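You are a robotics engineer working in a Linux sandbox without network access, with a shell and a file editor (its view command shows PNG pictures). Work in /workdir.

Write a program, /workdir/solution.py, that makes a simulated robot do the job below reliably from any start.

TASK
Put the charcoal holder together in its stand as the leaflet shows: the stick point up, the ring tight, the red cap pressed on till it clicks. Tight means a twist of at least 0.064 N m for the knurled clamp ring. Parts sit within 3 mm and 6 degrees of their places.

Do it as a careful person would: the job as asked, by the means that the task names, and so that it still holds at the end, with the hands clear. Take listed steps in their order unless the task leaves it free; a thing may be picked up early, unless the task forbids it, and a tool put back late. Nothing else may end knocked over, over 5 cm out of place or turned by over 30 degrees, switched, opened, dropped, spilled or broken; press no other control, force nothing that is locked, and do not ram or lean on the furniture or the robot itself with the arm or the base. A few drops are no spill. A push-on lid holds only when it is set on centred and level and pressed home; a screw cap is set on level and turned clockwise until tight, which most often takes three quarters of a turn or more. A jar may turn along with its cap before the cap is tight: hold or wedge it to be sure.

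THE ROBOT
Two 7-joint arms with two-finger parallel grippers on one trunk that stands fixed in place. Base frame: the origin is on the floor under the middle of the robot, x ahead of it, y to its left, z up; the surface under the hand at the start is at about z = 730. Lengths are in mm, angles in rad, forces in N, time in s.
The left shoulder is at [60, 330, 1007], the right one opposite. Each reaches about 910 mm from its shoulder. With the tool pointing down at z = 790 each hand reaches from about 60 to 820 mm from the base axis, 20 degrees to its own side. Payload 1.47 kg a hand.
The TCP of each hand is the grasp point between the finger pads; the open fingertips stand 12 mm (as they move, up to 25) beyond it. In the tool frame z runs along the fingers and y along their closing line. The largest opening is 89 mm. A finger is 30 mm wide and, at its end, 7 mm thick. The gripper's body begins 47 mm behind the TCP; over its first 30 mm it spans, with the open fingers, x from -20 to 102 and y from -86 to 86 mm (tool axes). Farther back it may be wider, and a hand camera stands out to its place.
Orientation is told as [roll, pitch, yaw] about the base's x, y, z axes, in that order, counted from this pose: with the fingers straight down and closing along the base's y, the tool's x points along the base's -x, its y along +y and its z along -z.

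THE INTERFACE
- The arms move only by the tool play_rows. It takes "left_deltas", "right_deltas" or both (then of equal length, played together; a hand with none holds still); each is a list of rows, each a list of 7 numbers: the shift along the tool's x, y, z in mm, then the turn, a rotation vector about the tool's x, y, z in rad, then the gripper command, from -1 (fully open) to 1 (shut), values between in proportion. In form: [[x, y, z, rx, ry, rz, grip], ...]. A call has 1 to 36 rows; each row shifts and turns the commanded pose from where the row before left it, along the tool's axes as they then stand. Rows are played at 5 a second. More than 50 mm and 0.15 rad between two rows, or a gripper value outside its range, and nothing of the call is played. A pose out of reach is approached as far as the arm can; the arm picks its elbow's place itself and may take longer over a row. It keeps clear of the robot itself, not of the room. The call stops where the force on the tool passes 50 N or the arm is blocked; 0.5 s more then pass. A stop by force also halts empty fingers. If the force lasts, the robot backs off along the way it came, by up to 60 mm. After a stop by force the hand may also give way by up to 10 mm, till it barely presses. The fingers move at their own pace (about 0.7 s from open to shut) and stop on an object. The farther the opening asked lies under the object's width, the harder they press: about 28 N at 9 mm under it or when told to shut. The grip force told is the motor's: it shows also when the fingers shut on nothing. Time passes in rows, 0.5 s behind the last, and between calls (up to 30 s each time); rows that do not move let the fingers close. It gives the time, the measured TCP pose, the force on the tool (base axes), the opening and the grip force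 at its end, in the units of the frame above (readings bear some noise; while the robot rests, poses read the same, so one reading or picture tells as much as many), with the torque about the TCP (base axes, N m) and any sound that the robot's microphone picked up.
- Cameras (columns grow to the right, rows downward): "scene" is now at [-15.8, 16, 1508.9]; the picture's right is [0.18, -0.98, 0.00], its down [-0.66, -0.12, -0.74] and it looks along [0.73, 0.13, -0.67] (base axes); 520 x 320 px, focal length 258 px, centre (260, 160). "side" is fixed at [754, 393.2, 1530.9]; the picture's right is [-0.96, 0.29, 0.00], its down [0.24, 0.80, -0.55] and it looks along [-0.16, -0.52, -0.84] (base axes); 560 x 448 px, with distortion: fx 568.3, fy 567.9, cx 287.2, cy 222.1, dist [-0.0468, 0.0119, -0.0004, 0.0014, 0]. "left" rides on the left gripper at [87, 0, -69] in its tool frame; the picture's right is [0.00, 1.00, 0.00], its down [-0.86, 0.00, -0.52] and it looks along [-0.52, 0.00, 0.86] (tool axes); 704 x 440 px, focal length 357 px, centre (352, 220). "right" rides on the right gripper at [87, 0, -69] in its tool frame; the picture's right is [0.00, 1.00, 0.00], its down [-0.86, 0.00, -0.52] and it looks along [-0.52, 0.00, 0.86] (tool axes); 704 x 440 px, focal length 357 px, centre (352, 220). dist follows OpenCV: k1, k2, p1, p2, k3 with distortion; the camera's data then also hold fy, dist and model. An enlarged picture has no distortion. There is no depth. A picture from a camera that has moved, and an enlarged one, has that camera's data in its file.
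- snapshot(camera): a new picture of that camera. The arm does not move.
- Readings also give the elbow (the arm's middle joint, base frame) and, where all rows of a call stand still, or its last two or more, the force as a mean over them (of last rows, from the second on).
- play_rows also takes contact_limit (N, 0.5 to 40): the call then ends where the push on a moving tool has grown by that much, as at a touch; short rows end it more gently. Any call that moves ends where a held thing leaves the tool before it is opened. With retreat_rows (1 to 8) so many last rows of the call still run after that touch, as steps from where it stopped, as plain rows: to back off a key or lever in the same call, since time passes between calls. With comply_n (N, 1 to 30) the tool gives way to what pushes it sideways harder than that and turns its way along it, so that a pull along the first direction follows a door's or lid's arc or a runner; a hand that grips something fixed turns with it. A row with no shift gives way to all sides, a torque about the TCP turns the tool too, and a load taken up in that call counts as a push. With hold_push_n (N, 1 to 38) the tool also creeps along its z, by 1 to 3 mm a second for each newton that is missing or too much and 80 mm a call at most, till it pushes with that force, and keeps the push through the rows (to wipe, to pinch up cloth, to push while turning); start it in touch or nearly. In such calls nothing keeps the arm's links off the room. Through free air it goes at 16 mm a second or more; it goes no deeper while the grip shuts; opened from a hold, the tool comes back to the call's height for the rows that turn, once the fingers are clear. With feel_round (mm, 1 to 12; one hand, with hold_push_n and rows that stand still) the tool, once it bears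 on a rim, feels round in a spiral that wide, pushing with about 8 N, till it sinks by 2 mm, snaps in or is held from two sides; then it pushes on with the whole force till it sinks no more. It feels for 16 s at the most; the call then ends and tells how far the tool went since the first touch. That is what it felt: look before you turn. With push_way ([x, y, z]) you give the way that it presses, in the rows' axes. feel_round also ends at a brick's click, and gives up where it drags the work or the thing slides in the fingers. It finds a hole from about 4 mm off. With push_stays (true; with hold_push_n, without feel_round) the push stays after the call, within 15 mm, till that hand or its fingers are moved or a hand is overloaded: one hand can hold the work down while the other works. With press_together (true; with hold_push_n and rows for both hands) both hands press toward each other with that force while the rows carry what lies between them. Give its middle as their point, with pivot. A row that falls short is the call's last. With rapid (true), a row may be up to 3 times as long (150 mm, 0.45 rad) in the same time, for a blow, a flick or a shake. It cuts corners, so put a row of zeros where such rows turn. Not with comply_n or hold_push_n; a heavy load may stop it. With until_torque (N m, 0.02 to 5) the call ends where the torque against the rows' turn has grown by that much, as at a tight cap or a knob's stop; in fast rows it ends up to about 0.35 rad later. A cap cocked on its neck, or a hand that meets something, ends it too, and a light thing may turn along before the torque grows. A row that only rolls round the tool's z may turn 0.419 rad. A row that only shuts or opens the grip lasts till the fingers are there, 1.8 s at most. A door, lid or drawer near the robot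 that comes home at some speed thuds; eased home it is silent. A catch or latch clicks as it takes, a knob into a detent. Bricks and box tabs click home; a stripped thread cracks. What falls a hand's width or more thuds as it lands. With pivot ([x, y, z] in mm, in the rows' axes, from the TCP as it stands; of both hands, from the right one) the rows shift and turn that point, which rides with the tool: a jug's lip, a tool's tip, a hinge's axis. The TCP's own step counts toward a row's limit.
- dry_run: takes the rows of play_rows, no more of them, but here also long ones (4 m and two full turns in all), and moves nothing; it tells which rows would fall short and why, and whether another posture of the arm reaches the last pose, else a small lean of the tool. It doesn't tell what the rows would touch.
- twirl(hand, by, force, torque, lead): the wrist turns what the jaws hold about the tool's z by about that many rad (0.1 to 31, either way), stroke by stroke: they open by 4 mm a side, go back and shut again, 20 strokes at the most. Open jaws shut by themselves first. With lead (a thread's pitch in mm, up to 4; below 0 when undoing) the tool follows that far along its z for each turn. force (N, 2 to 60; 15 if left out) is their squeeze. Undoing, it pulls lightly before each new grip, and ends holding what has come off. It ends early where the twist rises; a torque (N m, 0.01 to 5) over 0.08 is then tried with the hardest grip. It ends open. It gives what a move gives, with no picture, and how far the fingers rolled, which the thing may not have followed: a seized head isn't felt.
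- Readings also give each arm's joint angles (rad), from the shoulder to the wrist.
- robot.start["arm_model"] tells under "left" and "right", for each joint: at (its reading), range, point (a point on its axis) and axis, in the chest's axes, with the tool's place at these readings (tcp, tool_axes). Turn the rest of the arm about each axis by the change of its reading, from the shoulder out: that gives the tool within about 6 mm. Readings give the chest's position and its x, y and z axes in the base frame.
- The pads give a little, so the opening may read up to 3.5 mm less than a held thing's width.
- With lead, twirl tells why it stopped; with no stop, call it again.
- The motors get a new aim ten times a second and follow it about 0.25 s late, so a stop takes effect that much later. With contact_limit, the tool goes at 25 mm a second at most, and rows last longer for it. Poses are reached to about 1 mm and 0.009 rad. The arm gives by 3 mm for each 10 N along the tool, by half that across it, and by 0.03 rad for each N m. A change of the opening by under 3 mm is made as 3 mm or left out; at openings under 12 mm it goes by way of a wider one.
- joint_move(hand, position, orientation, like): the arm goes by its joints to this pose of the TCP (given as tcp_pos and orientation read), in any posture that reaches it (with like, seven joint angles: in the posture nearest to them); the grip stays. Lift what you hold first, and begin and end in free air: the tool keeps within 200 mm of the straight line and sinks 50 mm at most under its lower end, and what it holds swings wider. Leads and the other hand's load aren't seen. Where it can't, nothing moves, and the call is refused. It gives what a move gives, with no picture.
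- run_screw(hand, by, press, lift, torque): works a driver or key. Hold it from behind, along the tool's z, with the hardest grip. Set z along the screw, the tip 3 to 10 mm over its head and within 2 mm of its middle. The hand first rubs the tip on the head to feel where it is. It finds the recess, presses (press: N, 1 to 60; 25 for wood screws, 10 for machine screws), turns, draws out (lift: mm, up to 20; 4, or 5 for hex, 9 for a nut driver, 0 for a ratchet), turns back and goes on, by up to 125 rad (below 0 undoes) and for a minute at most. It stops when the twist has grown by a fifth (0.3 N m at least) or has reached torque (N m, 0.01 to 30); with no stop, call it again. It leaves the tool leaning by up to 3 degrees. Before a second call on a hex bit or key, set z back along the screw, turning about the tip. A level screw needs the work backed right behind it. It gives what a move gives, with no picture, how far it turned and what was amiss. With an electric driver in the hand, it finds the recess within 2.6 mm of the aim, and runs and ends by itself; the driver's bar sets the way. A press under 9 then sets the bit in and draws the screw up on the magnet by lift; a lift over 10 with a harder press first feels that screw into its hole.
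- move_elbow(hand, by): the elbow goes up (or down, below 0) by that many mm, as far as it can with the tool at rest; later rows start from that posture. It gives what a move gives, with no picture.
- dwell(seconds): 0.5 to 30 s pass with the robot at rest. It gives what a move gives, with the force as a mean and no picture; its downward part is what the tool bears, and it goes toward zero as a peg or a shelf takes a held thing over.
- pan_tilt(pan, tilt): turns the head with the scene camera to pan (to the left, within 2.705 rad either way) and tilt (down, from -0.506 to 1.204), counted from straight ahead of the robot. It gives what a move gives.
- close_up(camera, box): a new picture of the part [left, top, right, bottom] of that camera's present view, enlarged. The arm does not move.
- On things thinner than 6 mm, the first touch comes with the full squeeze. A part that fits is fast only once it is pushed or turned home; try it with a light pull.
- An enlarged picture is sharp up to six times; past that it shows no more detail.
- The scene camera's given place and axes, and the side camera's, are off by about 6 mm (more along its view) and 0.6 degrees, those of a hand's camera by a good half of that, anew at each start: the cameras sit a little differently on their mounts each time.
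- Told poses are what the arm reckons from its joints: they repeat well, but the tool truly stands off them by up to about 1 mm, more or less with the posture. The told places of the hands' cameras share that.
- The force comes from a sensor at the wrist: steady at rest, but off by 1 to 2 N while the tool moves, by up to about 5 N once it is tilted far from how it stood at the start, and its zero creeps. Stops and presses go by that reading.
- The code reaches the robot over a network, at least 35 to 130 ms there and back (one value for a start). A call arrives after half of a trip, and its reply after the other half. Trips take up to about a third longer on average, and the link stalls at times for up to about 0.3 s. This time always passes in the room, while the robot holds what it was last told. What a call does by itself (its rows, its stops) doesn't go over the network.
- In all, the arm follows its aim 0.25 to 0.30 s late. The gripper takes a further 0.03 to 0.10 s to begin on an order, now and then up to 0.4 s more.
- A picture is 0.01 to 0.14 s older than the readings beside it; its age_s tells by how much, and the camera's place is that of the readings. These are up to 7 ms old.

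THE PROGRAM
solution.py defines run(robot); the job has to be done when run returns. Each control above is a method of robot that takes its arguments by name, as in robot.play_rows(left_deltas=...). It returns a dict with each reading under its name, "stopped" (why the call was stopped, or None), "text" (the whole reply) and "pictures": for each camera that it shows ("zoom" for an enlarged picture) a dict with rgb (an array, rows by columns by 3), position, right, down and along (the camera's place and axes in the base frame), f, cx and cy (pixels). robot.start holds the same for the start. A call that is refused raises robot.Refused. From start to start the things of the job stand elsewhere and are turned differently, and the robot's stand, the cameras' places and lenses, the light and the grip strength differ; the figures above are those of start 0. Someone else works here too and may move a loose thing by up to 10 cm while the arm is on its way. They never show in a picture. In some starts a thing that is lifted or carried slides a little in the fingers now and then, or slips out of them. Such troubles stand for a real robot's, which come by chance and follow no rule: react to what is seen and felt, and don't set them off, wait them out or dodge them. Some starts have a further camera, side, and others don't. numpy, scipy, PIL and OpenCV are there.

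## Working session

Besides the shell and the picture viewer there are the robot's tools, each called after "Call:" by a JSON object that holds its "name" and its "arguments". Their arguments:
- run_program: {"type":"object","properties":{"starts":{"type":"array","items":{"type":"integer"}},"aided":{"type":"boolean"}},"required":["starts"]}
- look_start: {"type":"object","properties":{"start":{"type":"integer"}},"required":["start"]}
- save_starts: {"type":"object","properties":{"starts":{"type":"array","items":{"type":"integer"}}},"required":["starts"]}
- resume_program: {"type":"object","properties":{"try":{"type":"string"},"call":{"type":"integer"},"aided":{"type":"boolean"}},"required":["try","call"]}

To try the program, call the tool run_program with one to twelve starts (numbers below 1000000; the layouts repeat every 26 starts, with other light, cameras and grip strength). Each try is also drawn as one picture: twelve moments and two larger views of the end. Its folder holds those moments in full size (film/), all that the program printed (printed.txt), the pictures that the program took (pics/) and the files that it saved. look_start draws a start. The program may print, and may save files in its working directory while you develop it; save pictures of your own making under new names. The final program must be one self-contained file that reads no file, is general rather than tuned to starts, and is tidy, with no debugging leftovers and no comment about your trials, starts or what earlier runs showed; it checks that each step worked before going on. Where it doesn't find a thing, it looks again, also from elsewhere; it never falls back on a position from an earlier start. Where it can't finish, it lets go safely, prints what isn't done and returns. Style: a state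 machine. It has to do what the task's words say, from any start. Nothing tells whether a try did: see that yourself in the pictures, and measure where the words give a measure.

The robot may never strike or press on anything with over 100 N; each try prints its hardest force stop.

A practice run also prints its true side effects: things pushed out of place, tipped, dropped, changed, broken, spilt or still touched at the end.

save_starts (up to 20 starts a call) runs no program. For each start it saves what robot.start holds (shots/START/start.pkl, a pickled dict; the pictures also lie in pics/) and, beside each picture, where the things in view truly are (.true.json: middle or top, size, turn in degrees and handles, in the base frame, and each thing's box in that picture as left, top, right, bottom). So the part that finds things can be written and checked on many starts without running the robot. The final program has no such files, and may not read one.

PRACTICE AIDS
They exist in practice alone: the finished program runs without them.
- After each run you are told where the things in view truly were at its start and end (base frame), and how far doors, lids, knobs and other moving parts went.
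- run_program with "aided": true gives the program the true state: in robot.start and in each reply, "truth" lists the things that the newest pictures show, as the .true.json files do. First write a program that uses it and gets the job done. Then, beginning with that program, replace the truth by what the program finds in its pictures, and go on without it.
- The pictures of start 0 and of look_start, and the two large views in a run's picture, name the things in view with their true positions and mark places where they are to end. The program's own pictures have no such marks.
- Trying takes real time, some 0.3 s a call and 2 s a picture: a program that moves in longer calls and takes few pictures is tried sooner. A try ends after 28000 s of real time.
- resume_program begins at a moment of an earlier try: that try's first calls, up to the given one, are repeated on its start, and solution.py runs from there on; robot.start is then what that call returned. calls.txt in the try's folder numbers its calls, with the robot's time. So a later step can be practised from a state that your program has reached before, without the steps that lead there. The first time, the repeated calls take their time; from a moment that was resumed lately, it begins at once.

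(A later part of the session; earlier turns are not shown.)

Call:
{"name": "run_program", "arguments": {"starts": [156,157,158,159,160,161,162,163,164,165], "aided": true}}

```text
start 156: the program ran to its end; ended at 1486 s after 822 calls; force stops 0; side effects: none; picture: runs/033_start156/film.png
truly, at the start (base frame, mm): iron holder stand middle [701.0, 61.0, 748.0], turned -104.0 degrees; walnut holder barrel middle [730.0, -190.0, 782.0], turned -90.0 degrees; brass collet middle [665.0, -95.0, 763.0], turned -90.0 degrees; thick charcoal stick middle [730.0, -125.0, 777.0], turned -90.0 degrees; knurled clamp ring middle [665.0, -165.0, 764.0], turned -90.0 degrees; red point cap middle [730.0, -65.0, 767.0], turned -90.0 degrees; holder parts board middle [705.0, -130.0, 746.0], turned -90.0 degrees
truly, at the end (base frame, mm): iron holder stand middle [701.0, 61.0, 748.0], turned -106.0 degrees; walnut holder barrel middle [701.0, 61.0, 785.0], turned 74.0 degrees; brass collet middle [702.0, 61.0, 827.0], turned -70.0 degrees; thick charcoal stick middle [702.0, 61.0, 831.0], turned -112.0 degrees; knurled clamp ring middle [701.0, 61.0, 838.0], turned 151.0 degrees; red point cap middle [701.0, 61.0, 866.0], turned 72.0 degrees; holder parts board middle [705.0, -130.0, 746.0], turned -90.0 degrees
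barrel: it has left the fingers
barrel: it has left the fingers
barrel: it does not go in
barrel: it does not go in
barrel: it has left the fingers
barrel: not in sight
barrel: not seen in the holder
barrel: not in sight
barrel: it does not go in
collet: it has left the fingers
stick: it has left the fingers
stick: it has left the fingers
ring: it has left the fingers
cap: it has left the fingers
Done: the holder is put together, the ring tight, the cap clicked on.
real 1664 calls 819 sim 1486.3

start 157: the program ran to its end; ended at 1332 s after 666 calls; force stops 0; side effects: none; picture: runs/033_start157/film.png
truly, at the start (base frame, mm): iron holder stand middle [657.0, 104.0, 748.0], turned -88.0 degrees; walnut holder barrel middle [683.0, -132.0, 782.0], turned -88.0 degrees; brass collet middle [614.0, -40.0, 763.0], turned -88.0 degrees; thick charcoal stick middle [680.0, -67.0, 777.0], turned -88.0 degrees; knurled clamp ring middle [617.0, -110.0, 764.0], turned -88.0 degrees; red point cap middle [678.0, -7.0, 767.0], turned -88.0 degrees; holder parts board middle [655.0, -73.0, 746.0], turned -88.0 degrees
truly, at the end (base frame, mm): iron holder stand middle [657.0, 104.0, 748.0], turned -88.0 degrees; walnut holder barrel middle [656.0, 104.0, 785.0], turned -28.0 degrees; brass collet middle [786.0, 218.0, 738.0], turned 78.0 degrees; thick charcoal stick middle [654.0, 105.0, 831.0], turned -118.0 degrees; knurled clamp ring middle [458.0, 3.0, 743.0], turned 0.0 degrees; red point cap middle [679.0, -8.0, 767.0], turned -86.0 degrees
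barrel: it has left the fingers
collet: it has left the fingers
stick: it has left the fingers
ring: it has left the fingers
ring: it cannot be brought to the holder so
ring: the holder is not where it was
ring: the holder is not where it was
ring: the holder is not where it was
ring: the holder is not where it was
ring: it does not go in
ring: the holder is not where it was
ring: it does not go in
ring: the holder is not where it was
ring: it does not go in
ring: it is not where it was
ring: not in sight
ring: not in sight
ring: not in sight
ring: not in sight
ring: the holder is not where it was
ring: the holder is not where it was
Not done: ring on and tight; cap on and clicked ('survey' keeps failing for the ring).
real 1625 calls 664 sim 1332.2

start 158: the program ran to its end; ended at 741 s after 407 calls; force stops 0; side effects: none; picture: runs/033_start158/film.png
truly, at the start (base frame, mm): iron holder stand middle [651.0, 110.0, 748.0], turned -88.0 degrees; walnut holder barrel middle [680.0, -140.0, 782.0], turned -90.0 degrees; brass collet middle [615.0, -45.0, 763.0], turned -90.0 degrees; thick charcoal stick middle [680.0, -75.0, 777.0], turned -90.0 degrees; knurled clamp ring middle [615.0, -115.0, 764.0], turned -90.0 degrees; red point cap middle [680.0, -15.0, 767.0], turned -90.0 degrees; holder parts board middle [655.0, -80.0, 746.0], turned -90.0 degrees
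truly, at the end (base frame, mm): iron holder stand middle [651.0, 110.0, 748.0], turned -90.0 degrees; walnut holder barrel middle [651.0, 110.0, 785.0], turned -30.0 degrees; brass collet middle [651.0, 110.0, 827.0], turned -65.0 degrees; thick charcoal stick middle [651.0, 110.0, 831.0], turned -121.0 degrees; knurled clamp ring middle [651.0, 110.0, 838.0], turned -82.0 degrees; red point cap middle [651.0, 110.0, 866.0], turned -14.0 degrees; holder parts board middle [655.0, -80.0, 746.0], turned -90.0 degrees
barrel: it has left the fingers
collet: it has left the fingers
stick: it has left the fingers
ring: it has left the fingers
cap: it has left the fingers
Done: the holder is put together, the ring tight, the cap clicked on.
real 837 calls 407 sim 741.0

start 159: the program ran to its end; ended at 761 s after 431 calls; force stops 0; side effects: none; picture: runs/033_start159/film.png
truly, at the start (base frame, mm): iron holder stand middle [695.0, 114.0, 748.0], turned -62.0 degrees; walnut holder barrel middle [735.0, -141.0, 782.0], turned -88.0 degrees; brass collet middle [667.0, -48.0, 763.0], turned -88.0 degrees; thick charcoal stick middle [733.0, -76.0, 777.0], turned -88.0 degrees; knurled clamp ring middle [670.0, -118.0, 764.0], turned -88.0 degrees; red point cap middle [732.0, -16.0, 767.0], turned -88.0 degrees; holder parts board middle [709.0, -81.0, 746.0], turned -88.0 degrees
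truly, at the end (base frame, mm): iron holder stand middle [696.0, 115.0, 748.0], turned -64.0 degrees; walnut holder barrel middle [695.0, 114.0, 785.0], turned -64.0 degrees; brass collet middle [696.0, 115.0, 827.0], turned -177.0 degrees; thick charcoal stick middle [696.0, 115.0, 831.0], turned -87.0 degrees; knurled clamp ring middle [695.0, 114.0, 838.0], turned -64.0 degrees; red point cap middle [695.0, 114.0, 866.0], turned -140.0 degrees
barrel: it has left the fingers
collet: it has left the fingers
stick: it has left the fingers
stick: it is not where it was
ring: it has left the fingers
cap: it has left the fingers
Done: the holder is put together, the ring tight, the cap clicked on.
real 909 calls 431 sim 760.5

start 160: the program ran to its end; ended at 904 s after 512 calls; force stops 0; side effects: none; picture: runs/033_start160/film.png
truly, at the start (base frame, mm): iron holder stand middle [649.0, 202.0, 748.0], turned -72.0 degrees; walnut holder barrel middle [680.0, -40.0, 782.0], turned -90.0 degrees; brass collet middle [615.0, 55.0, 763.0], turned -90.0 degrees; thick charcoal stick middle [680.0, 25.0, 777.0], turned -90.0 degrees; knurled clamp ring middle [615.0, -15.0, 764.0], turned -90.0 degrees; red point cap middle [680.0, 85.0, 767.0], turned -90.0 degrees; holder parts board middle [655.0, 20.0, 746.0], turned -90.0 degrees
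truly, at the end (base frame, mm): iron holder stand middle [649.0, 202.0, 748.0], turned -72.0 degrees; walnut holder barrel middle [649.0, 202.0, 785.0], turned -132.0 degrees; brass collet middle [650.0, 202.0, 827.0], turned -87.0 degrees; thick charcoal stick middle [650.0, 202.0, 831.0], turned 138.0 degrees; knurled clamp ring middle [649.0, 202.0, 838.0], turned 137.0 degrees; red point cap middle [649.0, 202.0, 866.0], turned 174.0 degrees
barrel: it has left the fingers
barrel: it does not go in
collet: it has left the fingers
stick: it has left the fingers
ring: it has left the fingers
cap: it has left the fingers
Done: the holder is put together, the ring tight, the cap clicked on.
real 1016 calls 509 sim 904.3

start 161: the program ran to its end; ended at 766 s after 486 calls; force stops 0; side effects: none; picture: runs/033_start161/film.png
truly, at the start (base frame, mm): iron holder stand middle [633.0, 162.0, 748.0], turned -81.0 degrees; walnut holder barrel middle [680.0, -90.0, 782.0], turned -90.0 degrees; brass collet middle [615.0, 5.0, 763.0], turned -90.0 degrees; thick charcoal stick middle [680.0, -25.0, 777.0], turned -90.0 degrees; knurled clamp ring middle [615.0, -65.0, 764.0], turned -90.0 degrees; red point cap middle [680.0, 35.0, 767.0], turned -90.0 degrees; holder parts board middle [655.0, -30.0, 746.0], turned -90.0 degrees; leaflet middle [889.0, 195.0, 863.0], turned -91.0 degrees
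truly, at the end (base frame, mm): iron holder stand middle [633.0, 162.0, 748.0], turned -81.0 degrees; walnut holder barrel middle [633.0, 162.0, 785.0], turned -21.0 degrees; brass collet middle [633.0, 162.0, 827.0], turned 54.0 degrees; thick charcoal stick middle [633.0, 162.0, 831.0], turned -19.0 degrees; knurled clamp ring middle [633.0, 162.0, 838.0], turned -65.0 degrees; red point cap middle [633.0, 162.0, 866.0], turned 174.0 degrees; leaflet middle [889.0, 195.0, 863.0], turned -91.0 degrees
barrel: it has left the fingers
collet: it has left the fingers
collet: no hand can get at it as it seems to lie
collet: not in sight
collet: not in sight
collet: not in sight
stick: it has left the fingers
ring: it has left the fingers
cap: it has left the fingers
Done: the holder is put together, the ring tight, the cap clicked on.
real 879 calls 485 sim 766.5

start 162: the program ran to its end; ended at 762 s after 436 calls; force stops 0; side effects: none; picture: runs/033_start162/film.png
truly, at the start (base frame, mm): iron holder stand middle [585.0, 58.0, 748.0], turned -81.0 degrees; walnut holder barrel middle [630.0, -190.0, 782.0], turned -90.0 degrees; brass collet middle [565.0, -95.0, 763.0], turned -90.0 degrees; thick charcoal stick middle [630.0, -125.0, 777.0], turned -90.0 degrees; knurled clamp ring middle [565.0, -165.0, 764.0], turned -90.0 degrees; red point cap middle [630.0, -65.0, 767.0], turned -90.0 degrees; holder parts board middle [605.0, -130.0, 746.0], turned -90.0 degrees
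truly, at the end (base frame, mm): iron holder stand middle [585.0, 58.0, 748.0], turned -82.0 degrees; walnut holder barrel middle [585.0, 58.0, 785.0], turned -84.0 degrees; brass collet middle [585.0, 58.0, 827.0], turned -74.0 degrees; thick charcoal stick middle [585.0, 58.0, 831.0], turned 98.0 degrees; knurled clamp ring middle [585.0, 58.0, 838.0], turned -153.0 degrees; red point cap middle [624.0, -3.0, 741.0], turned 107.0 degrees; holder parts board middle [605.0, -130.0, 746.0], turned -90.0 degrees
barrel: it has left the fingers
collet: it has left the fingers
collet: it cannot be brought to the holder so
stick: it has left the fingers
ring: it has left the fingers
cap: it has left the fingers
cap: no hand can get at it as it seems to lie
cap: not in sight
cap: no hand can get at it as it seems to lie
cap: not in sight
cap: not in sight
cap: no hand can get at it as it seems to lie
Not done: cap on and clicked (the cap or its place cannot be found or reached).
real 868 calls 433 sim 761.5

start 163: the program ran to its end; ended at 684 s after 411 calls; force stops 0; side effects: none; picture: runs/033_start163/film.png
truly, at the start (base frame, mm): iron holder stand middle [678.0, 48.0, 748.0], turned -90.0 degrees; walnut holder barrel middle [730.0, -190.0, 782.0], turned -90.0 degrees; brass collet middle [665.0, -95.0, 763.0], turned -90.0 degrees; thick charcoal stick middle [730.0, -125.0, 777.0], turned -90.0 degrees; knurled clamp ring middle [665.0, -165.0, 764.0], turned -90.0 degrees; red point cap middle [730.0, -65.0, 767.0], turned -90.0 degrees
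truly, at the end (base frame, mm): iron holder stand middle [678.0, 49.0, 748.0], turned -93.0 degrees; walnut holder barrel middle [678.0, 49.0, 785.0], turned -33.0 degrees; brass collet middle [678.0, 49.0, 827.0], turned -11.0 degrees; thick charcoal stick middle [678.0, 49.0, 831.0], turned -81.0 degrees; knurled clamp ring middle [678.0, 49.0, 838.0], turned -113.0 degrees; red point cap middle [678.0, 49.0, 866.0], turned -86.0 degrees; holder parts board middle [705.0, -130.0, 746.0], turned -90.0 degrees
barrel: it has left the fingers
collet: it has left the fingers
stick: it has left the fingers
ring: it has left the fingers
cap: it has left the fingers
Done: the holder is put together, the ring tight, the cap clicked on.
real 764 calls 411 sim 684.4

start 164: the program ran to its end; ended at 1661 s after 1116 calls; force stops 0; side effects: none; picture: runs/033_start164/film.png
truly, at the start (base frame, mm): iron holder stand middle [690.0, 21.0, 748.0], turned -88.0 degrees; walnut holder barrel middle [730.0, -240.0, 782.0], turned -90.0 degrees; brass collet middle [665.0, -145.0, 763.0], turned -90.0 degrees; thick charcoal stick middle [730.0, -175.0, 777.0], turned -90.0 degrees; knurled clamp ring middle [665.0, -215.0, 764.0], turned -90.0 degrees; red point cap middle [730.0, -115.0, 767.0], turned -90.0 degrees
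truly, at the end (base frame, mm): iron holder stand middle [690.0, 21.0, 748.0], turned -88.0 degrees; walnut holder barrel middle [509.0, -1.0, 740.0], turned 2.0 degrees; brass collet middle [665.0, -145.0, 763.0], turned -90.0 degrees; thick charcoal stick middle [730.0, -175.0, 777.0], turned -90.0 degrees; knurled clamp ring middle [665.0, -215.0, 764.0], turned -90.0 degrees; red point cap middle [730.0, -115.0, 767.0], turned -90.0 degrees; holder parts board middle [705.0, -180.0, 746.0], turned -90.0 degrees
barrel: it has left the fingers
barrel: not in sight
barrel: not seen in the holder
barrel: not in sight
barrel: not in sight
barrel: not in sight
barrel: not in sight
barrel: it does not go in
barrel: it does not go in
barrel: it does not go in
barrel: it does not go in
barrel: it does not go in
barrel: it does not go in
barrel: it does not go in
barrel: it does not go in
barrel: it does not go in
barrel: it does not go in
barrel: it does not go in
barrel: it does not go in
barrel: it does not go in
Not done: barrel into the stand; collet into the barrel; stick into the collet; ring on and tight; cap on and clicked ('carry' keeps failing for the barrel).
real 1884 calls 1116 sim 1660.6

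start 165: the program ran to its end; ended at 1068 s after 580 calls; force stops 0; side effects: none; picture: runs/033_start165/film.png
truly, at the start (base frame, mm): iron holder stand middle [705.0, 223.0, 748.0], turned -111.0 degrees; walnut holder barrel middle [730.0, -40.0, 782.0], turned -90.0 degrees; brass collet middle [665.0, 55.0, 763.0], turned -90.0 degrees; thick charcoal stick middle [730.0, 25.0, 777.0], turned -90.0 degrees; knurled clamp ring middle [665.0, -15.0, 764.0], turned -90.0 degrees; red point cap middle [730.0, 85.0, 767.0], turned -90.0 degrees; holder parts board middle [705.0, 20.0, 746.0], turned -90.0 degrees
truly, at the end (base frame, mm): iron holder stand middle [705.0, 223.0, 748.0], turned -111.0 degrees; walnut holder barrel middle [705.0, 223.0, 785.0], turned 9.0 degrees; brass collet middle [705.0, 222.0, 827.0], turned -149.0 degrees; thick charcoal stick middle [706.0, 223.0, 831.0], turned 53.0 degrees; knurled clamp ring middle [705.0, 223.0, 838.0], turned 133.0 degrees; red point cap middle [705.0, 223.0, 866.0], turned -142.0 degrees
barrel: it has left the fingers
barrel: not in sight
barrel: not seen in the holder
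barrel: not in sight
barrel: it does not go in
barrel: it does not go in
collet: it has left the fingers
stick: it has left the fingers
ring: it has left the fingers
cap: it has left the fingers
Done: the holder is put together, the ring tight, the cap clicked on.
real 1235 calls 576 sim 1068.0
```

```bash
cd /workdir && ls && wc -l src/*.py && cat build.sh && ls runs | tail -20
```

```text
aided1.py
aided2.py
all.sh
build.sh
core.py
dv.py
exp.py
kin.py
last.sh
lib.py
mont.py
o.jpg
o2.jpg
pics
runs
shots
solution.py
src
start0
sub.py
t1.py
t10.py
t11.py
t12.py
t13.py
t14.py
t15.py
t16.py
t17.py
t18.py
t19.py
t2.py
t20.py
t21.py
t22.py
t23.py
t24.py
t25.py
t26.py
t27.py
t28.py
t29.py
t3.py
t30.py
t31.py
t32.py
t33.py
t34.py
t35.py
t36.py
t37.py
t38.py
t39.py
t4.py
t40.py
t41.py
t42.py
t5.py
t6.py
t7.py
t8.py
t9.py
tmp
vis.py
vw.py
x_collect.py
x_drop.py
x_lean.py
x_level.py
x_moved.py
x_rain.py
x_ref.py
x_tilt.py
  281 src/a_geometry.py
  220 src/b_vision.py
  194 src/c_scene.py
  363 src/d_arms.py
  512 src/e_job.py
   71 src/z_dev.py
 1641 total
#!/bin/sh
# build.sh [dev [extra.py]]
cd /workdir; cat src/[a-e]_*.py > core.py
if [ "$1" = dev ]; then cat core.py src/z_dev.py $2 > solution.py; else cp core.py solution.py; fi
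python -c "import ast;ast.parse(open('solution.py').read())"
031_start112
031_start113
031_start114
031_start115
032_start130
032_start131
032_start134
032_start136
032_start138
032_start139
033_start156
033_start157
033_start158
033_start159
033_start160
033_start161
033_start162
033_start163
033_start164
033_start165
```

```bash
cd /workdir && cat src/a_geometry.py src/b_vision.py
```

```text
"""Puts the charcoal holder together in its stand: barrel, collet, stick, ring, cap.

The hand cameras find each thing by fitting its shape to the edges in the picture. A state
machine (Job) fetches the parts in the leaflet's order, feels each one into its place, screws
the ring tight and presses the cap on till it clicks. A part that is moved or dropped is looked
for again and taken as it stands or lies. Lengths are in mm, angles in rad, forces in N.
"""
import enum
import itertools
import math
from collections import Counter, namedtuple

import cv2
import numpy as np
from scipy.spatial.transform import Rotation

TABLE = 730.0
X, Y, UP = np.eye(3)
SIXTH = math.pi / 3


# ------------------------------------------------------------------------------------ geometry

def turn(vector):
    return Rotation.from_rotvec(vector).as_matrix()


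def unit(vectors):
    return vectors / np.maximum(np.linalg.norm(vectors, axis=-1, keepdims=True), 1e-9)


def heading(vector):
    return math.atan2(vector[1], vector[0])


def frame(axis, toward):
    """Axes with z along `axis` and x as near to `toward` as can be."""
    y = unit(np.cross(axis, toward))
    return np.column_stack([np.cross(y, axis), y, axis])


def lattice(reach, step):
    """Points `step` apart in a box that reaches so far to each side of the origin."""
    ticks = [np.arange(-(r // step), r // step + 1) * step for r in reach]
    return np.stack(np.meshgrid(*ticks), -1).reshape(-1, 3)


def line(a, b, gap):
    """Points along a straight edge, each with the edge's direction."""
    a, b = np.array(a, float), np.array(b, float)
    n = max(1, round(np.linalg.norm(b - a) / gap))
    return np.hstack([a + np.outer((np.arange(n) + 0.5) / n, b - a), np.tile(unit(b - a), (n, 1))])


def circle(radius, z, gap):
    """Points round a level circle, each with the circle's direction."""
    a = np.linspace(0, 2 * math.pi, max(8, round(2 * math.pi * radius / gap)), endpoint=False)
    c, s = np.cos(a), np.sin(a)
    return np.column_stack([radius * c, radius * s, z + 0 * a, -s, c, 0 * a])


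class Pose:
    """A place and three axes; also a rigid motion."""

    def __init__(self, p=(0, 0, 0), R=np.eye(3)):
        self.p, self.R = np.array(p, float), R

    def __matmul__(self, other):
        return Pose(self.world(other.p), self.R @ other.R)

    def inverse(self):
        return Pose(-self.p @ self.R, self.R.T)

    def world(self, points):
        return self.p + points @ self.R.T

    def local(self, points):
        return (points - self.p) @ self.R

    def shifted(self, shift):
        return Pose(self.p + shift, self.R)

    def turned(self, vector, about):
        Q = turn(vector)
        return Pose(about + Q @ (self.p - about), Q @ self.R)

    @property
    def axis(self):
        return self.R[:, 2]


# -------------------------------------------------------------------------------------- shapes

class Turned:
    """A shape round the z axis. `outer` and `bore` list (height, radius, shows as an edge)."""

    FLATS = np.array([turn(k * SIXTH * UP) @ X for k in range(3)])
    CORNERS = np.array([turn((k + 0.5) * SIXTH * UP) @ X for k in range(7)]) / math.cos(SIXTH / 2)

    def __init__(self, outer, bore=(), hex_up_to=-1, hex_bore=False):
        self.outer, self.bore = np.array(outer, float), np.array(bore, float).reshape(-1, 3)
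        self.hex_up_to, self.hex_bore = hex_up_to, hex_bore
        self.hexagonal = hex_bore or hex_up_to > 0
        self.height, self.radius = self.outer[-1, 0], self.outer[:, 1].max()
        self.middle = self.height / 2 * UP
        widest_at = self.outer[self.outer[:, 1].argmax(), 0]
        self.lying_tilt = math.atan2(widest_at + 1, self.radius - self.radius_at(1))
        self.skin = np.vstack([circle(self.radius_at(z), z, 3)[:, :3] for z in
                               np.linspace(0, self.height, round(self.height / 3))])

    def radius_at(self, z):
        return np.interp(z, self.outer[:, 0], self.outer[:, 1])

    def solid(self, points):
        z = points[..., 2]
        round_r = np.hypot(points[..., 0], points[..., 1])
        hex_r = np.abs(points @ self.FLATS.T).max(-1) if self.hexagonal else round_r
        inside = (z > 0.1) & (z < self.height - 0.1)
        inside &= np.where(z < self.hex_up_to, hex_r, round_r) < self.radius_at(z) - 0.15
        if len(self.bore):
            bore_r = np.interp(z, self.bore[:, 0], self.bore[:, 1], left=-1)
            inside &= (hex_r if self.hex_bore else round_r) > bore_r + 0.15
        return inside

    def rim(self, z, radius, hexagonal, gap):
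        if not hexagonal:
            return [circle(radius, z, gap)]
        corners = self.CORNERS * radius + z * UP
        return [line(a, b, gap) for a, b in zip(corners, corners[1:])]

    def edges(self, eye, gap):
        """The rims, and the lines along which the sides turn away from the eye."""
        found = []
        for z, r, _ in self.outer[self.outer[:, 2] > 0]:
            found += self.rim(z, r, z <= self.hex_up_to, gap)
        for z, r, _ in self.bore[self.bore[:, 2] > 0]:
            found += self.rim(z, r, self.hex_bore, gap)
        for (z0, r0, _), (z1, r1, _) in zip(self.outer, self.outer[1:]):
            if z1 - z0 < 1.5:
                continue
            cosine = (r0 + (r1 - r0) / (z1 - z0) * (eye[2] - z0)) / (math.hypot(*eye[:2]) + 1e-6)
            ways = []
            if z1 <= self.hex_up_to:
                ways = self.CORNERS[:6]
            elif abs(cosine) < 1:
                ways = [turn((heading(eye) + s * math.acos(cosine)) * UP) @ X for s in (1, -1)]
            found += [line(w * r0 + z0 * UP, w * r1 + z1 * UP, gap) for w in ways]
        return np.vstack(found)


class Blocks:
    """A shape of boxes, each given by its lowest and its highest corner."""

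    hexagonal = False

    def __init__(self, *boxes):
        self.boxes = np.array(boxes, float)
        self.middle = self.boxes[0].mean(0)

    @property
    def skin(self):
        """Points on the boxes' tops."""
        return np.vstack([lattice(((hi - lo) / 2 + 0.01) * (X + Y), 2.5)
                          + np.append((lo + hi)[:2] / 2, hi[2]) for lo, hi in self.boxes])

    def distance(self, points):
        return np.min([np.linalg.norm(points - np.clip(points, lo, hi), axis=-1)
                       for lo, hi in self.boxes], 0)

    def solid(self, points):
        x, y, z = np.moveaxis(points, -1, 0)
        return np.any([(x > x0) & (x < x1) & (y > y0) & (y < y1) & (z > z0) & (z < z1)
                       for (x0, y0, z0), (x1, y1, z1) in self.boxes + [[0.1], [-0.1]]], 0)

    def edges(self, eye, gap):
        """The edges round the boxes' tops."""
        found = []
        for (x0, y0, _), (x1, y1, z) in self.boxes:
            corners = [(x0, y0, z), (x1, y0, z), (x1, y1, z), (x0, y1, z), (x0, y0, z)]
            found += [line(a, b, 3 * gap) for a, b in zip(corners, corners[1:])]
        return np.vstack(found)


class Body(namedtuple("Body", "shape pose")):
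    """A shape at a pose; the pose's origin is the middle of its foot."""

    def moved(self, motion):
        return Body(self.shape, motion @ self.pose)

    def shifted(self, shift):
        return Body(self.shape, self.pose.shifted(shift))

    def solid(self, points):
        return self.shape.solid(self.pose.local(points))

    @property
    def middle(self):
        return self.pose.world(self.shape.middle)

    @property
    def skin(self):
        return self.pose.world(self.shape.skin)

    @property
    def bottom(self):
        return self.skin[:, 2].min()

    @property
    def top(self):
        return self.skin[:, 2].max()

    @property
    def tilt(self):
        return math.acos(min(1, self.pose.axis[2]))

    @property
    def upright(self):
        return self.tilt < 0.7


BOARD_TOP = 18.0
SHAPES = {
    "board": Blocks([(-75, -95, 0), (75, 95, BOARD_TOP)], [(67, -95, BOARD_TOP), (75, 95, 32)]),
    "stand": Turned([(0, 46, 1), (14.7, 46, 1), (36, 23.5, 0)], [(8, 10.2, 0), (36, 10.2, 1)],
                    hex_bore=True),
    "barrel": Turned([(0, 9.3, 1), (1, 10, 0), (81.3, 10, 1), (82, 9.3, 0), (82.1, 8.7, 0),
                      (93.4, 9, 1), (94, 8, 1)], [(60, 6.7, 0), (94, 6.7, 1)], hex_up_to=82),
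    "collet": Turned([(0, 5.7, 1), (0.7, 6.5, 1), (19.99, 6.5, 0), (20, 8, 1), (27.5, 8, 1),
                      (31, 6.8, 1)], [(0, 4.25, 1), (31, 4.25, 1)]),
    "stick": Turned([(0, 3, 1), (1, 4, 1), (72, 4, 1), (86, 1, 1)]),
    "ring": Turned([(0, 13.3, 1), (25.6, 13.2, 1), (25.61, 8, 1), (31.3, 8, 1), (33, 7, 1)],
                   [(0, 9.4, 1), (20, 9.4, 0), (24, 4.6, 0), (33, 4.6, 1)]),
    "cap": Turned([(0, 11, 1), (30.2, 11, 1), (36.2, 9, 0), (38, 4, 0)],
                  [(0, 8.5, 1), (30, 8.5, 0)]),
}
RAIL = Blocks(*([(65, -97, 0), (77, 97, top)] for top in (BOARD_TOP, 33)))
PEGS = {name: Turned([(0, radius, 0), (12, radius, 1)])
        for name, radius in (("collet", 3.5), ("ring", 8), ("cap", 7))}

# grip: the fingers' lowest point, over the part's foot; sunk: its depth in the board's hole;
# base: the thing whose axis it is aimed at; slide: how far it may slide home by its own weight.
# Over the table: mouth, the height that the fingers keep above; entry, where the part's foot
# begins to go in or on; seat, where its foot comes to rest.
Part = namedtuple("Part", "step grip sunk base slide mouth entry seat")
PARTS = {
    "barrel": Part("barrel into the stand", 48, 13, "stand", 14, 36, 36, 8),
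    "collet": Part("collet into the barrel", 12, 0, "barrel", 14, 102, 102, 82),
    "stick": Part("stick into the collet", 50, 14, "collet", 30, 113, 113, 58),
    "ring": Part("ring on and tight", 4, 0, "collet", 12, 90, 144, 94),
    "cap": Part("cap on and clicked", 5, 0, "ring", 12, 116, 144, 117.5),
}


# --------------------------------------------------------------------------------- the gripper

FULL_OPENING = 88.7
CAMERA_MOUNT = Pose((86.7, 0, -69.4), frame(unit(np.array([-0.517, 0, 0.856])), Y))
PALM = Blocks([(-20, -86, -77), (102, 86, -47)], [(45, -45, -105), (115, 45, -55)],
              [(-42, -45, -130), (45, 45, -77)], [(-60, -60, -300), (60, 60, -130)])
# Outline of a fully open finger in the tool's axes, as the hand camera sees it.
FINGER_EDGES = [((11.45, 44.42, 10.65), (-10.55, 44.54, 10.8)),
                ((-14.5, 44.55, 7.25), (-13.66, 44.18, -22.75)),
                ((16.3, 51.19, -3.75), (16.28, 51.18, 8.25)),
                ((15.64, 50.65, 10.03), (15.76, 47.35, 9.9))]


def fingertip(opening):
    """How far the fingertips stand beyond the TCP."""
    return 24.9 - (opening - 18) ** 2 / 400


def fingers(opening, margin=0.0):
    """Both fingers with their links, in the tool's axes."""
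    y, z = opening / 2, fingertip(opening)
    boxes = np.array([[(-15, y, z - 45), (15, y + 7, z)],
                      [(-11, y + 7, z - 45), (11, y + 14, z - 12)],
                      [(-18, y + 3, -47), (18, y + 22, z - 36)],
                      [(-18, y + 22, -47), (18, y + 45, z - 52)]]) + [[-margin], [margin]]
    return Blocks(*boxes, *np.sort(boxes * (1, -1, 1), 1))


# -------------------------------------------------------------------------------------- seeing

# A pixel's red over green, blue over green and brightness (logarithms), each against the
# table's, which takes the light's and the camera's cast out; and how rough it is round there.
Tints = namedtuple("Tints", "red blue light rough")
COLOURS = {
    "table": lambda t: (abs(t.red) < 0.08) & (abs(t.blue) < 0.08),
    "board": lambda t: (abs(t.red - 0.16) < 0.07) & (abs(t.blue - 0.15) < 0.06),
    "stand": lambda t: t.blue - t.red > 0.07,
    "barrel": lambda t: (t.red > 0.27) & (t.red < 0.8) & (t.blue < 0.02),
    "collet": lambda t: (t.blue < -0.25) & (t.red < 0.8),
    "stick": lambda t: (t.light < -0.55) & (abs(t.red - 0.17) < 0.1) & (t.blue > 0.02),
    "ring": lambda t: (abs(t.red - 0.15) < 0.12) & (abs(t.blue - 0.1) < 0.1) & (t.rough > 0.04),
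    "cap": lambda t: t.red > 0.65,
}
RAY_STEPS = np.geomspace(0.4, 130, 50)[:, None]


class View:
    """A picture, the pose of its camera, and the fingers that stand in it."""

    def __init__(self, picture, camera, blind=None):
        self.rgb, self.f, self.camera, self.blind = picture["rgb"], picture["f"], camera, blind
        self.centre = np.array([picture["cx"], picture["cy"]]) - 0.5
        self.size = np.array(self.rgb.shape[1::-1])
        self.maps = {}

    def project(self, points):
        q = self.camera.local(points)
        return self.centre + self.f * q[..., :2] / np.maximum(q[..., 2:], 1)

    def rays(self, pixels):
        flat = (pixels - self.centre) / self.f
        return np.concatenate([flat, np.ones_like(flat[..., :1])], -1) @ self.camera.R.T

    def ground(self, pixels, z):
        """Where the pixels' rays come down to height z."""
        rays = self.rays(pixels)
        return self.camera.p + rays * (z - self.camera.p[2]) / np.minimum(rays[..., 2:], -0.05)

    def scale(self, points):
        """Pixels per mm."""
        return self.f / np.maximum(self.camera.local(points)[..., 2], 1)

    def shows(self, points):
        """Which points lie in the picture and clear of the fingers."""
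        pixels = self.project(points)
        seen = ((pixels > 3) & (pixels < self.size - 4)).all(-1)
        if self.blind and seen.any():
            rays = unit(points[seen] - self.camera.p)[:, None] * np.arange(50, 150, 2)[:, None]
            nearer = np.arange(50, 150, 2) < self.f / self.scale(points[seen])[:, None]
            seen[seen] = ~(self.blind.solid(self.camera.p + rays) & nearer).any(1)
        return seen

    @staticmethod
    def sample(image, pixels):
        pixels = pixels.astype(np.float32)
        return cv2.remap(image, pixels[..., 0], pixels[..., 1], cv2.INTER_LINEAR)

    def across(self, pixels, normals, blur):
        """The squared contrast across the given lines less that along them, and their sum."""
        blur = max(0.7, 2 ** (round(2 * math.log2(blur)) / 2))
        if blur not in self.maps:
            rgb = self.rgb.astype(np.float32) + 20
            soft, level = (cv2.GaussianBlur(rgb, (0, 0), k * blur) for k in (1, 4))
            gx, gy = (cv2.Sobel(soft, -1, *d) * (blur / 8) / level for d in ((1, 0), (0, 1)))
            self.maps[blur] = np.dstack([(gx * gx).sum(2), (gy * gy).sum(2), (gx * gy).sum(2)])
        xx, yy, xy = np.moveaxis(self.sample(self.maps[blur], pixels), -1, 0)
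        nx, ny = normals[..., 0], normals[..., 1]
        return (xx - yy) * (nx * nx - ny * ny) + 4 * xy * nx * ny, xx + yy

    def colour(self, name):
        """A mask of the pixels with that thing's colour. The table must fill much of the view."""
        if "tints" not in self.maps:
            log = np.log(cv2.GaussianBlur(self.rgb.astype(np.float32), (0, 0), 0.8) + 8)
            red, blue, light = log[..., 0] - log[..., 1], log[..., 2] - log[..., 1], log.mean(2)
            table = red + blue < np.percentile(red + blue, 40)
            rough = np.sqrt(abs(cv2.blur(light ** 2, (7, 7)) - cv2.blur(light, (7, 7)) ** 2))
            self.maps["tints"] = Tints(*(tint - np.median(tint[table])
                                         for tint in (red, blue, light)), rough)
        return COLOURS[name](self.maps["tints"]).astype(np.float32)

    def patch(self, body):
        """A mask of the pixels that the body covers."""
        hull = cv2.convexHull(self.project(body.skin).round().astype(np.int32))
        return cv2.fillConvexPoly(np.zeros(self.rgb.shape[:2], np.uint8), hull, 1) > 0

    def share(self, body, name):
        """How much of the body's place in the picture has that thing's colour."""
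        patch = self.patch(body)
        return self.colour(name)[patch].sum() / max(1, patch.sum())

    def outline(self, body, hiding=(), gap=0.7):
        """The body's edges as far as neither it nor the `hiding` bodies cover them."""
        edges = body.shape.edges(body.pose.local(self.camera.p), gap)
        points, ways = body.pose.world(edges[:, :3]), edges[:, 3:] @ body.pose.R.T
        seen = self.shows(points)
        rays = points[seen, None] + unit(self.camera.p - points[seen])[:, None] * RAY_STEPS
        seen[seen] = ~np.any([other.solid(rays).any(1) for other in (body, *hiding)], 0)
        return Outline(self, points[seen], ways[seen])


class Outline:
    """Edge points that are expected in a view, with the edges' directions."""

    def __init__(self, view, points, ways):
        self.view, self.points, self.ways = view, points, ways

    def part(self, chosen):
        return Outline(self.view, self.points[chosen], self.ways[chosen])

    def drawn(self, motion):
        """The moved points, their pixels, normals and weights (foreshortened ones count less)."""
        points = motion.world(self.points)
        pixels = self.view.project(points)
        along = self.view.project(motion.world(self.points + 0.1 * self.ways)) - pixels
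        weights = np.minimum(1, 10 * np.linalg.norm(along, axis=1) / self.view.scale(points))
        return points, pixels, unit(along)[:, ::-1] * (1, -1), weights

    def scores(self, shifts, blur):
        """How well the picture's edges run along the outline at each shift, from -1 to 1."""
        if len(self.points) < 8:
            return np.zeros(len(shifts))
        points, _, normals, weights = self.drawn(Pose())
        blur *= self.view.scale(points).mean()
        found = []
        for some in np.array_split(shifts, 1 + len(shifts) // 2000):
            across, total = self.view.across(self.view.project(points + some[:, None]),
                                             normals, blur)
            found.append(across / (total + 0.03 ** 2) @ weights / weights.sum())
        return np.concatenate(found)

    def match(self, motion, reach):
        """Finds an edge beside each point: gives the way to it, its distance and its clarity."""
        view = self.view
        points, pixels, normals, weights = self.drawn(motion)
        scale = view.scale(points)
        span = max(2.0, reach * scale.mean())
        steps = np.linspace(-span, span, 25)
        across, _ = view.across(pixels[:, None] + normals[:, None] * steps[:, None],
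                                normals[:, None], span / 6)
        contrast = np.sqrt(np.maximum(across, 0))
        before, here, after = contrast[:, :-2], contrast[:, 1:-1], contrast[:, 2:]
        peaks = here * ((here > before) & (here >= after))
        best = (peaks / (peaks + 0.05) * np.exp(-1.5 * (steps[1:-1] / span) ** 2)).argmax(1)
        a, b, c, peak = (v[np.arange(len(best)), best] for v in (before, here, after, peaks))
        between = np.clip(0.5 * (a - c) / np.minimum(a - 2 * b + c, -1e-9), -0.5, 0.5)
        offset = steps[best + 1] + between * (steps[1] - steps[0])
        slant = -((pixels - view.centre) * normals).sum(1) / view.f
        ways = unit(np.column_stack([normals, slant])) @ view.camera.R.T
        clarity = peak ** 2 / (peak ** 2 + 0.02 ** 2)
        return points, ways, offset / scale / np.hypot(1, slant), clarity, weights


def align(outlines, about, window, doubt, axes=np.eye(3), step=0.5):
    """The motion that lays the outlines on the pictures' edges, and the share that then fits.

    Shifts along `axes` are tried within `window`. The best one is refined in all six freedoms
    (turning round `about`), each as far as its `doubt` allows.
    """
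    outlines = [outline for outline in outlines if len(outline.points) >= 8]
    if not outlines:
        return Pose(), 0.0
    shifts = lattice(window, step) @ axes.T
    shift = shifts[sum(outline.scores(shifts, 0.6 * step) for outline in outlines).argmax()]
    motion, state, doubt = Pose(shift), np.zeros(6), np.array(doubt, float)
    for reach in (3 * step, 2 * step, 1, 0.7, 0.5, 0.5, 0.4):
        normal, pull, fitting = np.eye(6), -state, []
        for outline in outlines:
            points, ways, miss, clarity, weights = outline.match(motion, reach)
            slopes = np.hstack([ways @ axes, np.cross(points - about - shift, ways) @ axes]) * doubt
            weights = weights / weights.sum()
            trust = 30 * weights * clarity / ((0.4 * reach) ** 2 + miss ** 2)
            normal, pull = normal + slopes.T * trust @ slopes, pull + slopes.T @ (trust * miss)
            near = np.maximum(0.25, 0.6 / outline.view.scale(points))
            fitting.append(weights @ (clarity * np.exp(-(miss / near) ** 2)))
        state = state + np.linalg.solve(normal, pull)
        change = (state * doubt).reshape(2, 3) @ axes.T
        motion = Pose(shift).turned(change[1], about + shift).shifted(change[0])
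    return motion, float(np.mean(fitting))


def locate(views, guess, window, doubt, hiding=(), axes=np.eye(3), step=0.5, turns=((0, 0, 0),)):
    """The body near `guess` in the views, and how well it fits; each of the turns is tried."""
    results = []
    for vector in turns:
        body = guess.moved(Pose().turned(vector, guess.middle))
        outlines = [view.outline(body, hiding, gap=1.2) for view in views]
        motion, quality = align(outlines, body.middle, window, doubt, axes, step)
        results.append((body.moved(motion), quality))
    return max(results, key=lambda result: result[1])


def ends_fit(views, body, hiding):
    """How well the worse of the body's visible ends fits: poorly, if it lies the other way."""
    outlines, fits = [view.outline(body, hiding, gap=1) for view in views], [1.0]
    for end in (0, body.shape.height):
        pieces = [outline.part(abs(body.pose.local(outline.points)[:, 2] - end) < 14)
                  for outline in outlines]
        if max(len(piece.points) for piece in pieces) > 20:
            fits.append(align(pieces, body.middle, (0, 0, 0), np.zeros(6))[1])
    return min(fits)


def measure_mount(picture):
    """Where the hand camera truly sits, from the open fingers in its picture; None if unclear."""
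    edges = np.vstack([line(np.multiply(a, side), np.multiply(b, side), 0.7)
                       for a, b in FINGER_EDGES for side in ((1, 1, 1), (1, -1, 1))])
    view = View(picture, CAMERA_MOUNT)
    motion = Pose()
    for window, step in ((12, 0.8), (0, 0.3)):
        points = motion.world(edges[:, :3])
        seen = view.shows(points)
        outline = Outline(view, points[seen], edges[seen, 3:])
        further, quality = align([outline], CAMERA_MOUNT.p, [window] * 3, [3] * 3 + [0.006] * 3,
                                 CAMERA_MOUNT.R, step)
        motion = further @ motion
    return motion.inverse() @ CAMERA_MOUNT if quality > 0.7 else None
```

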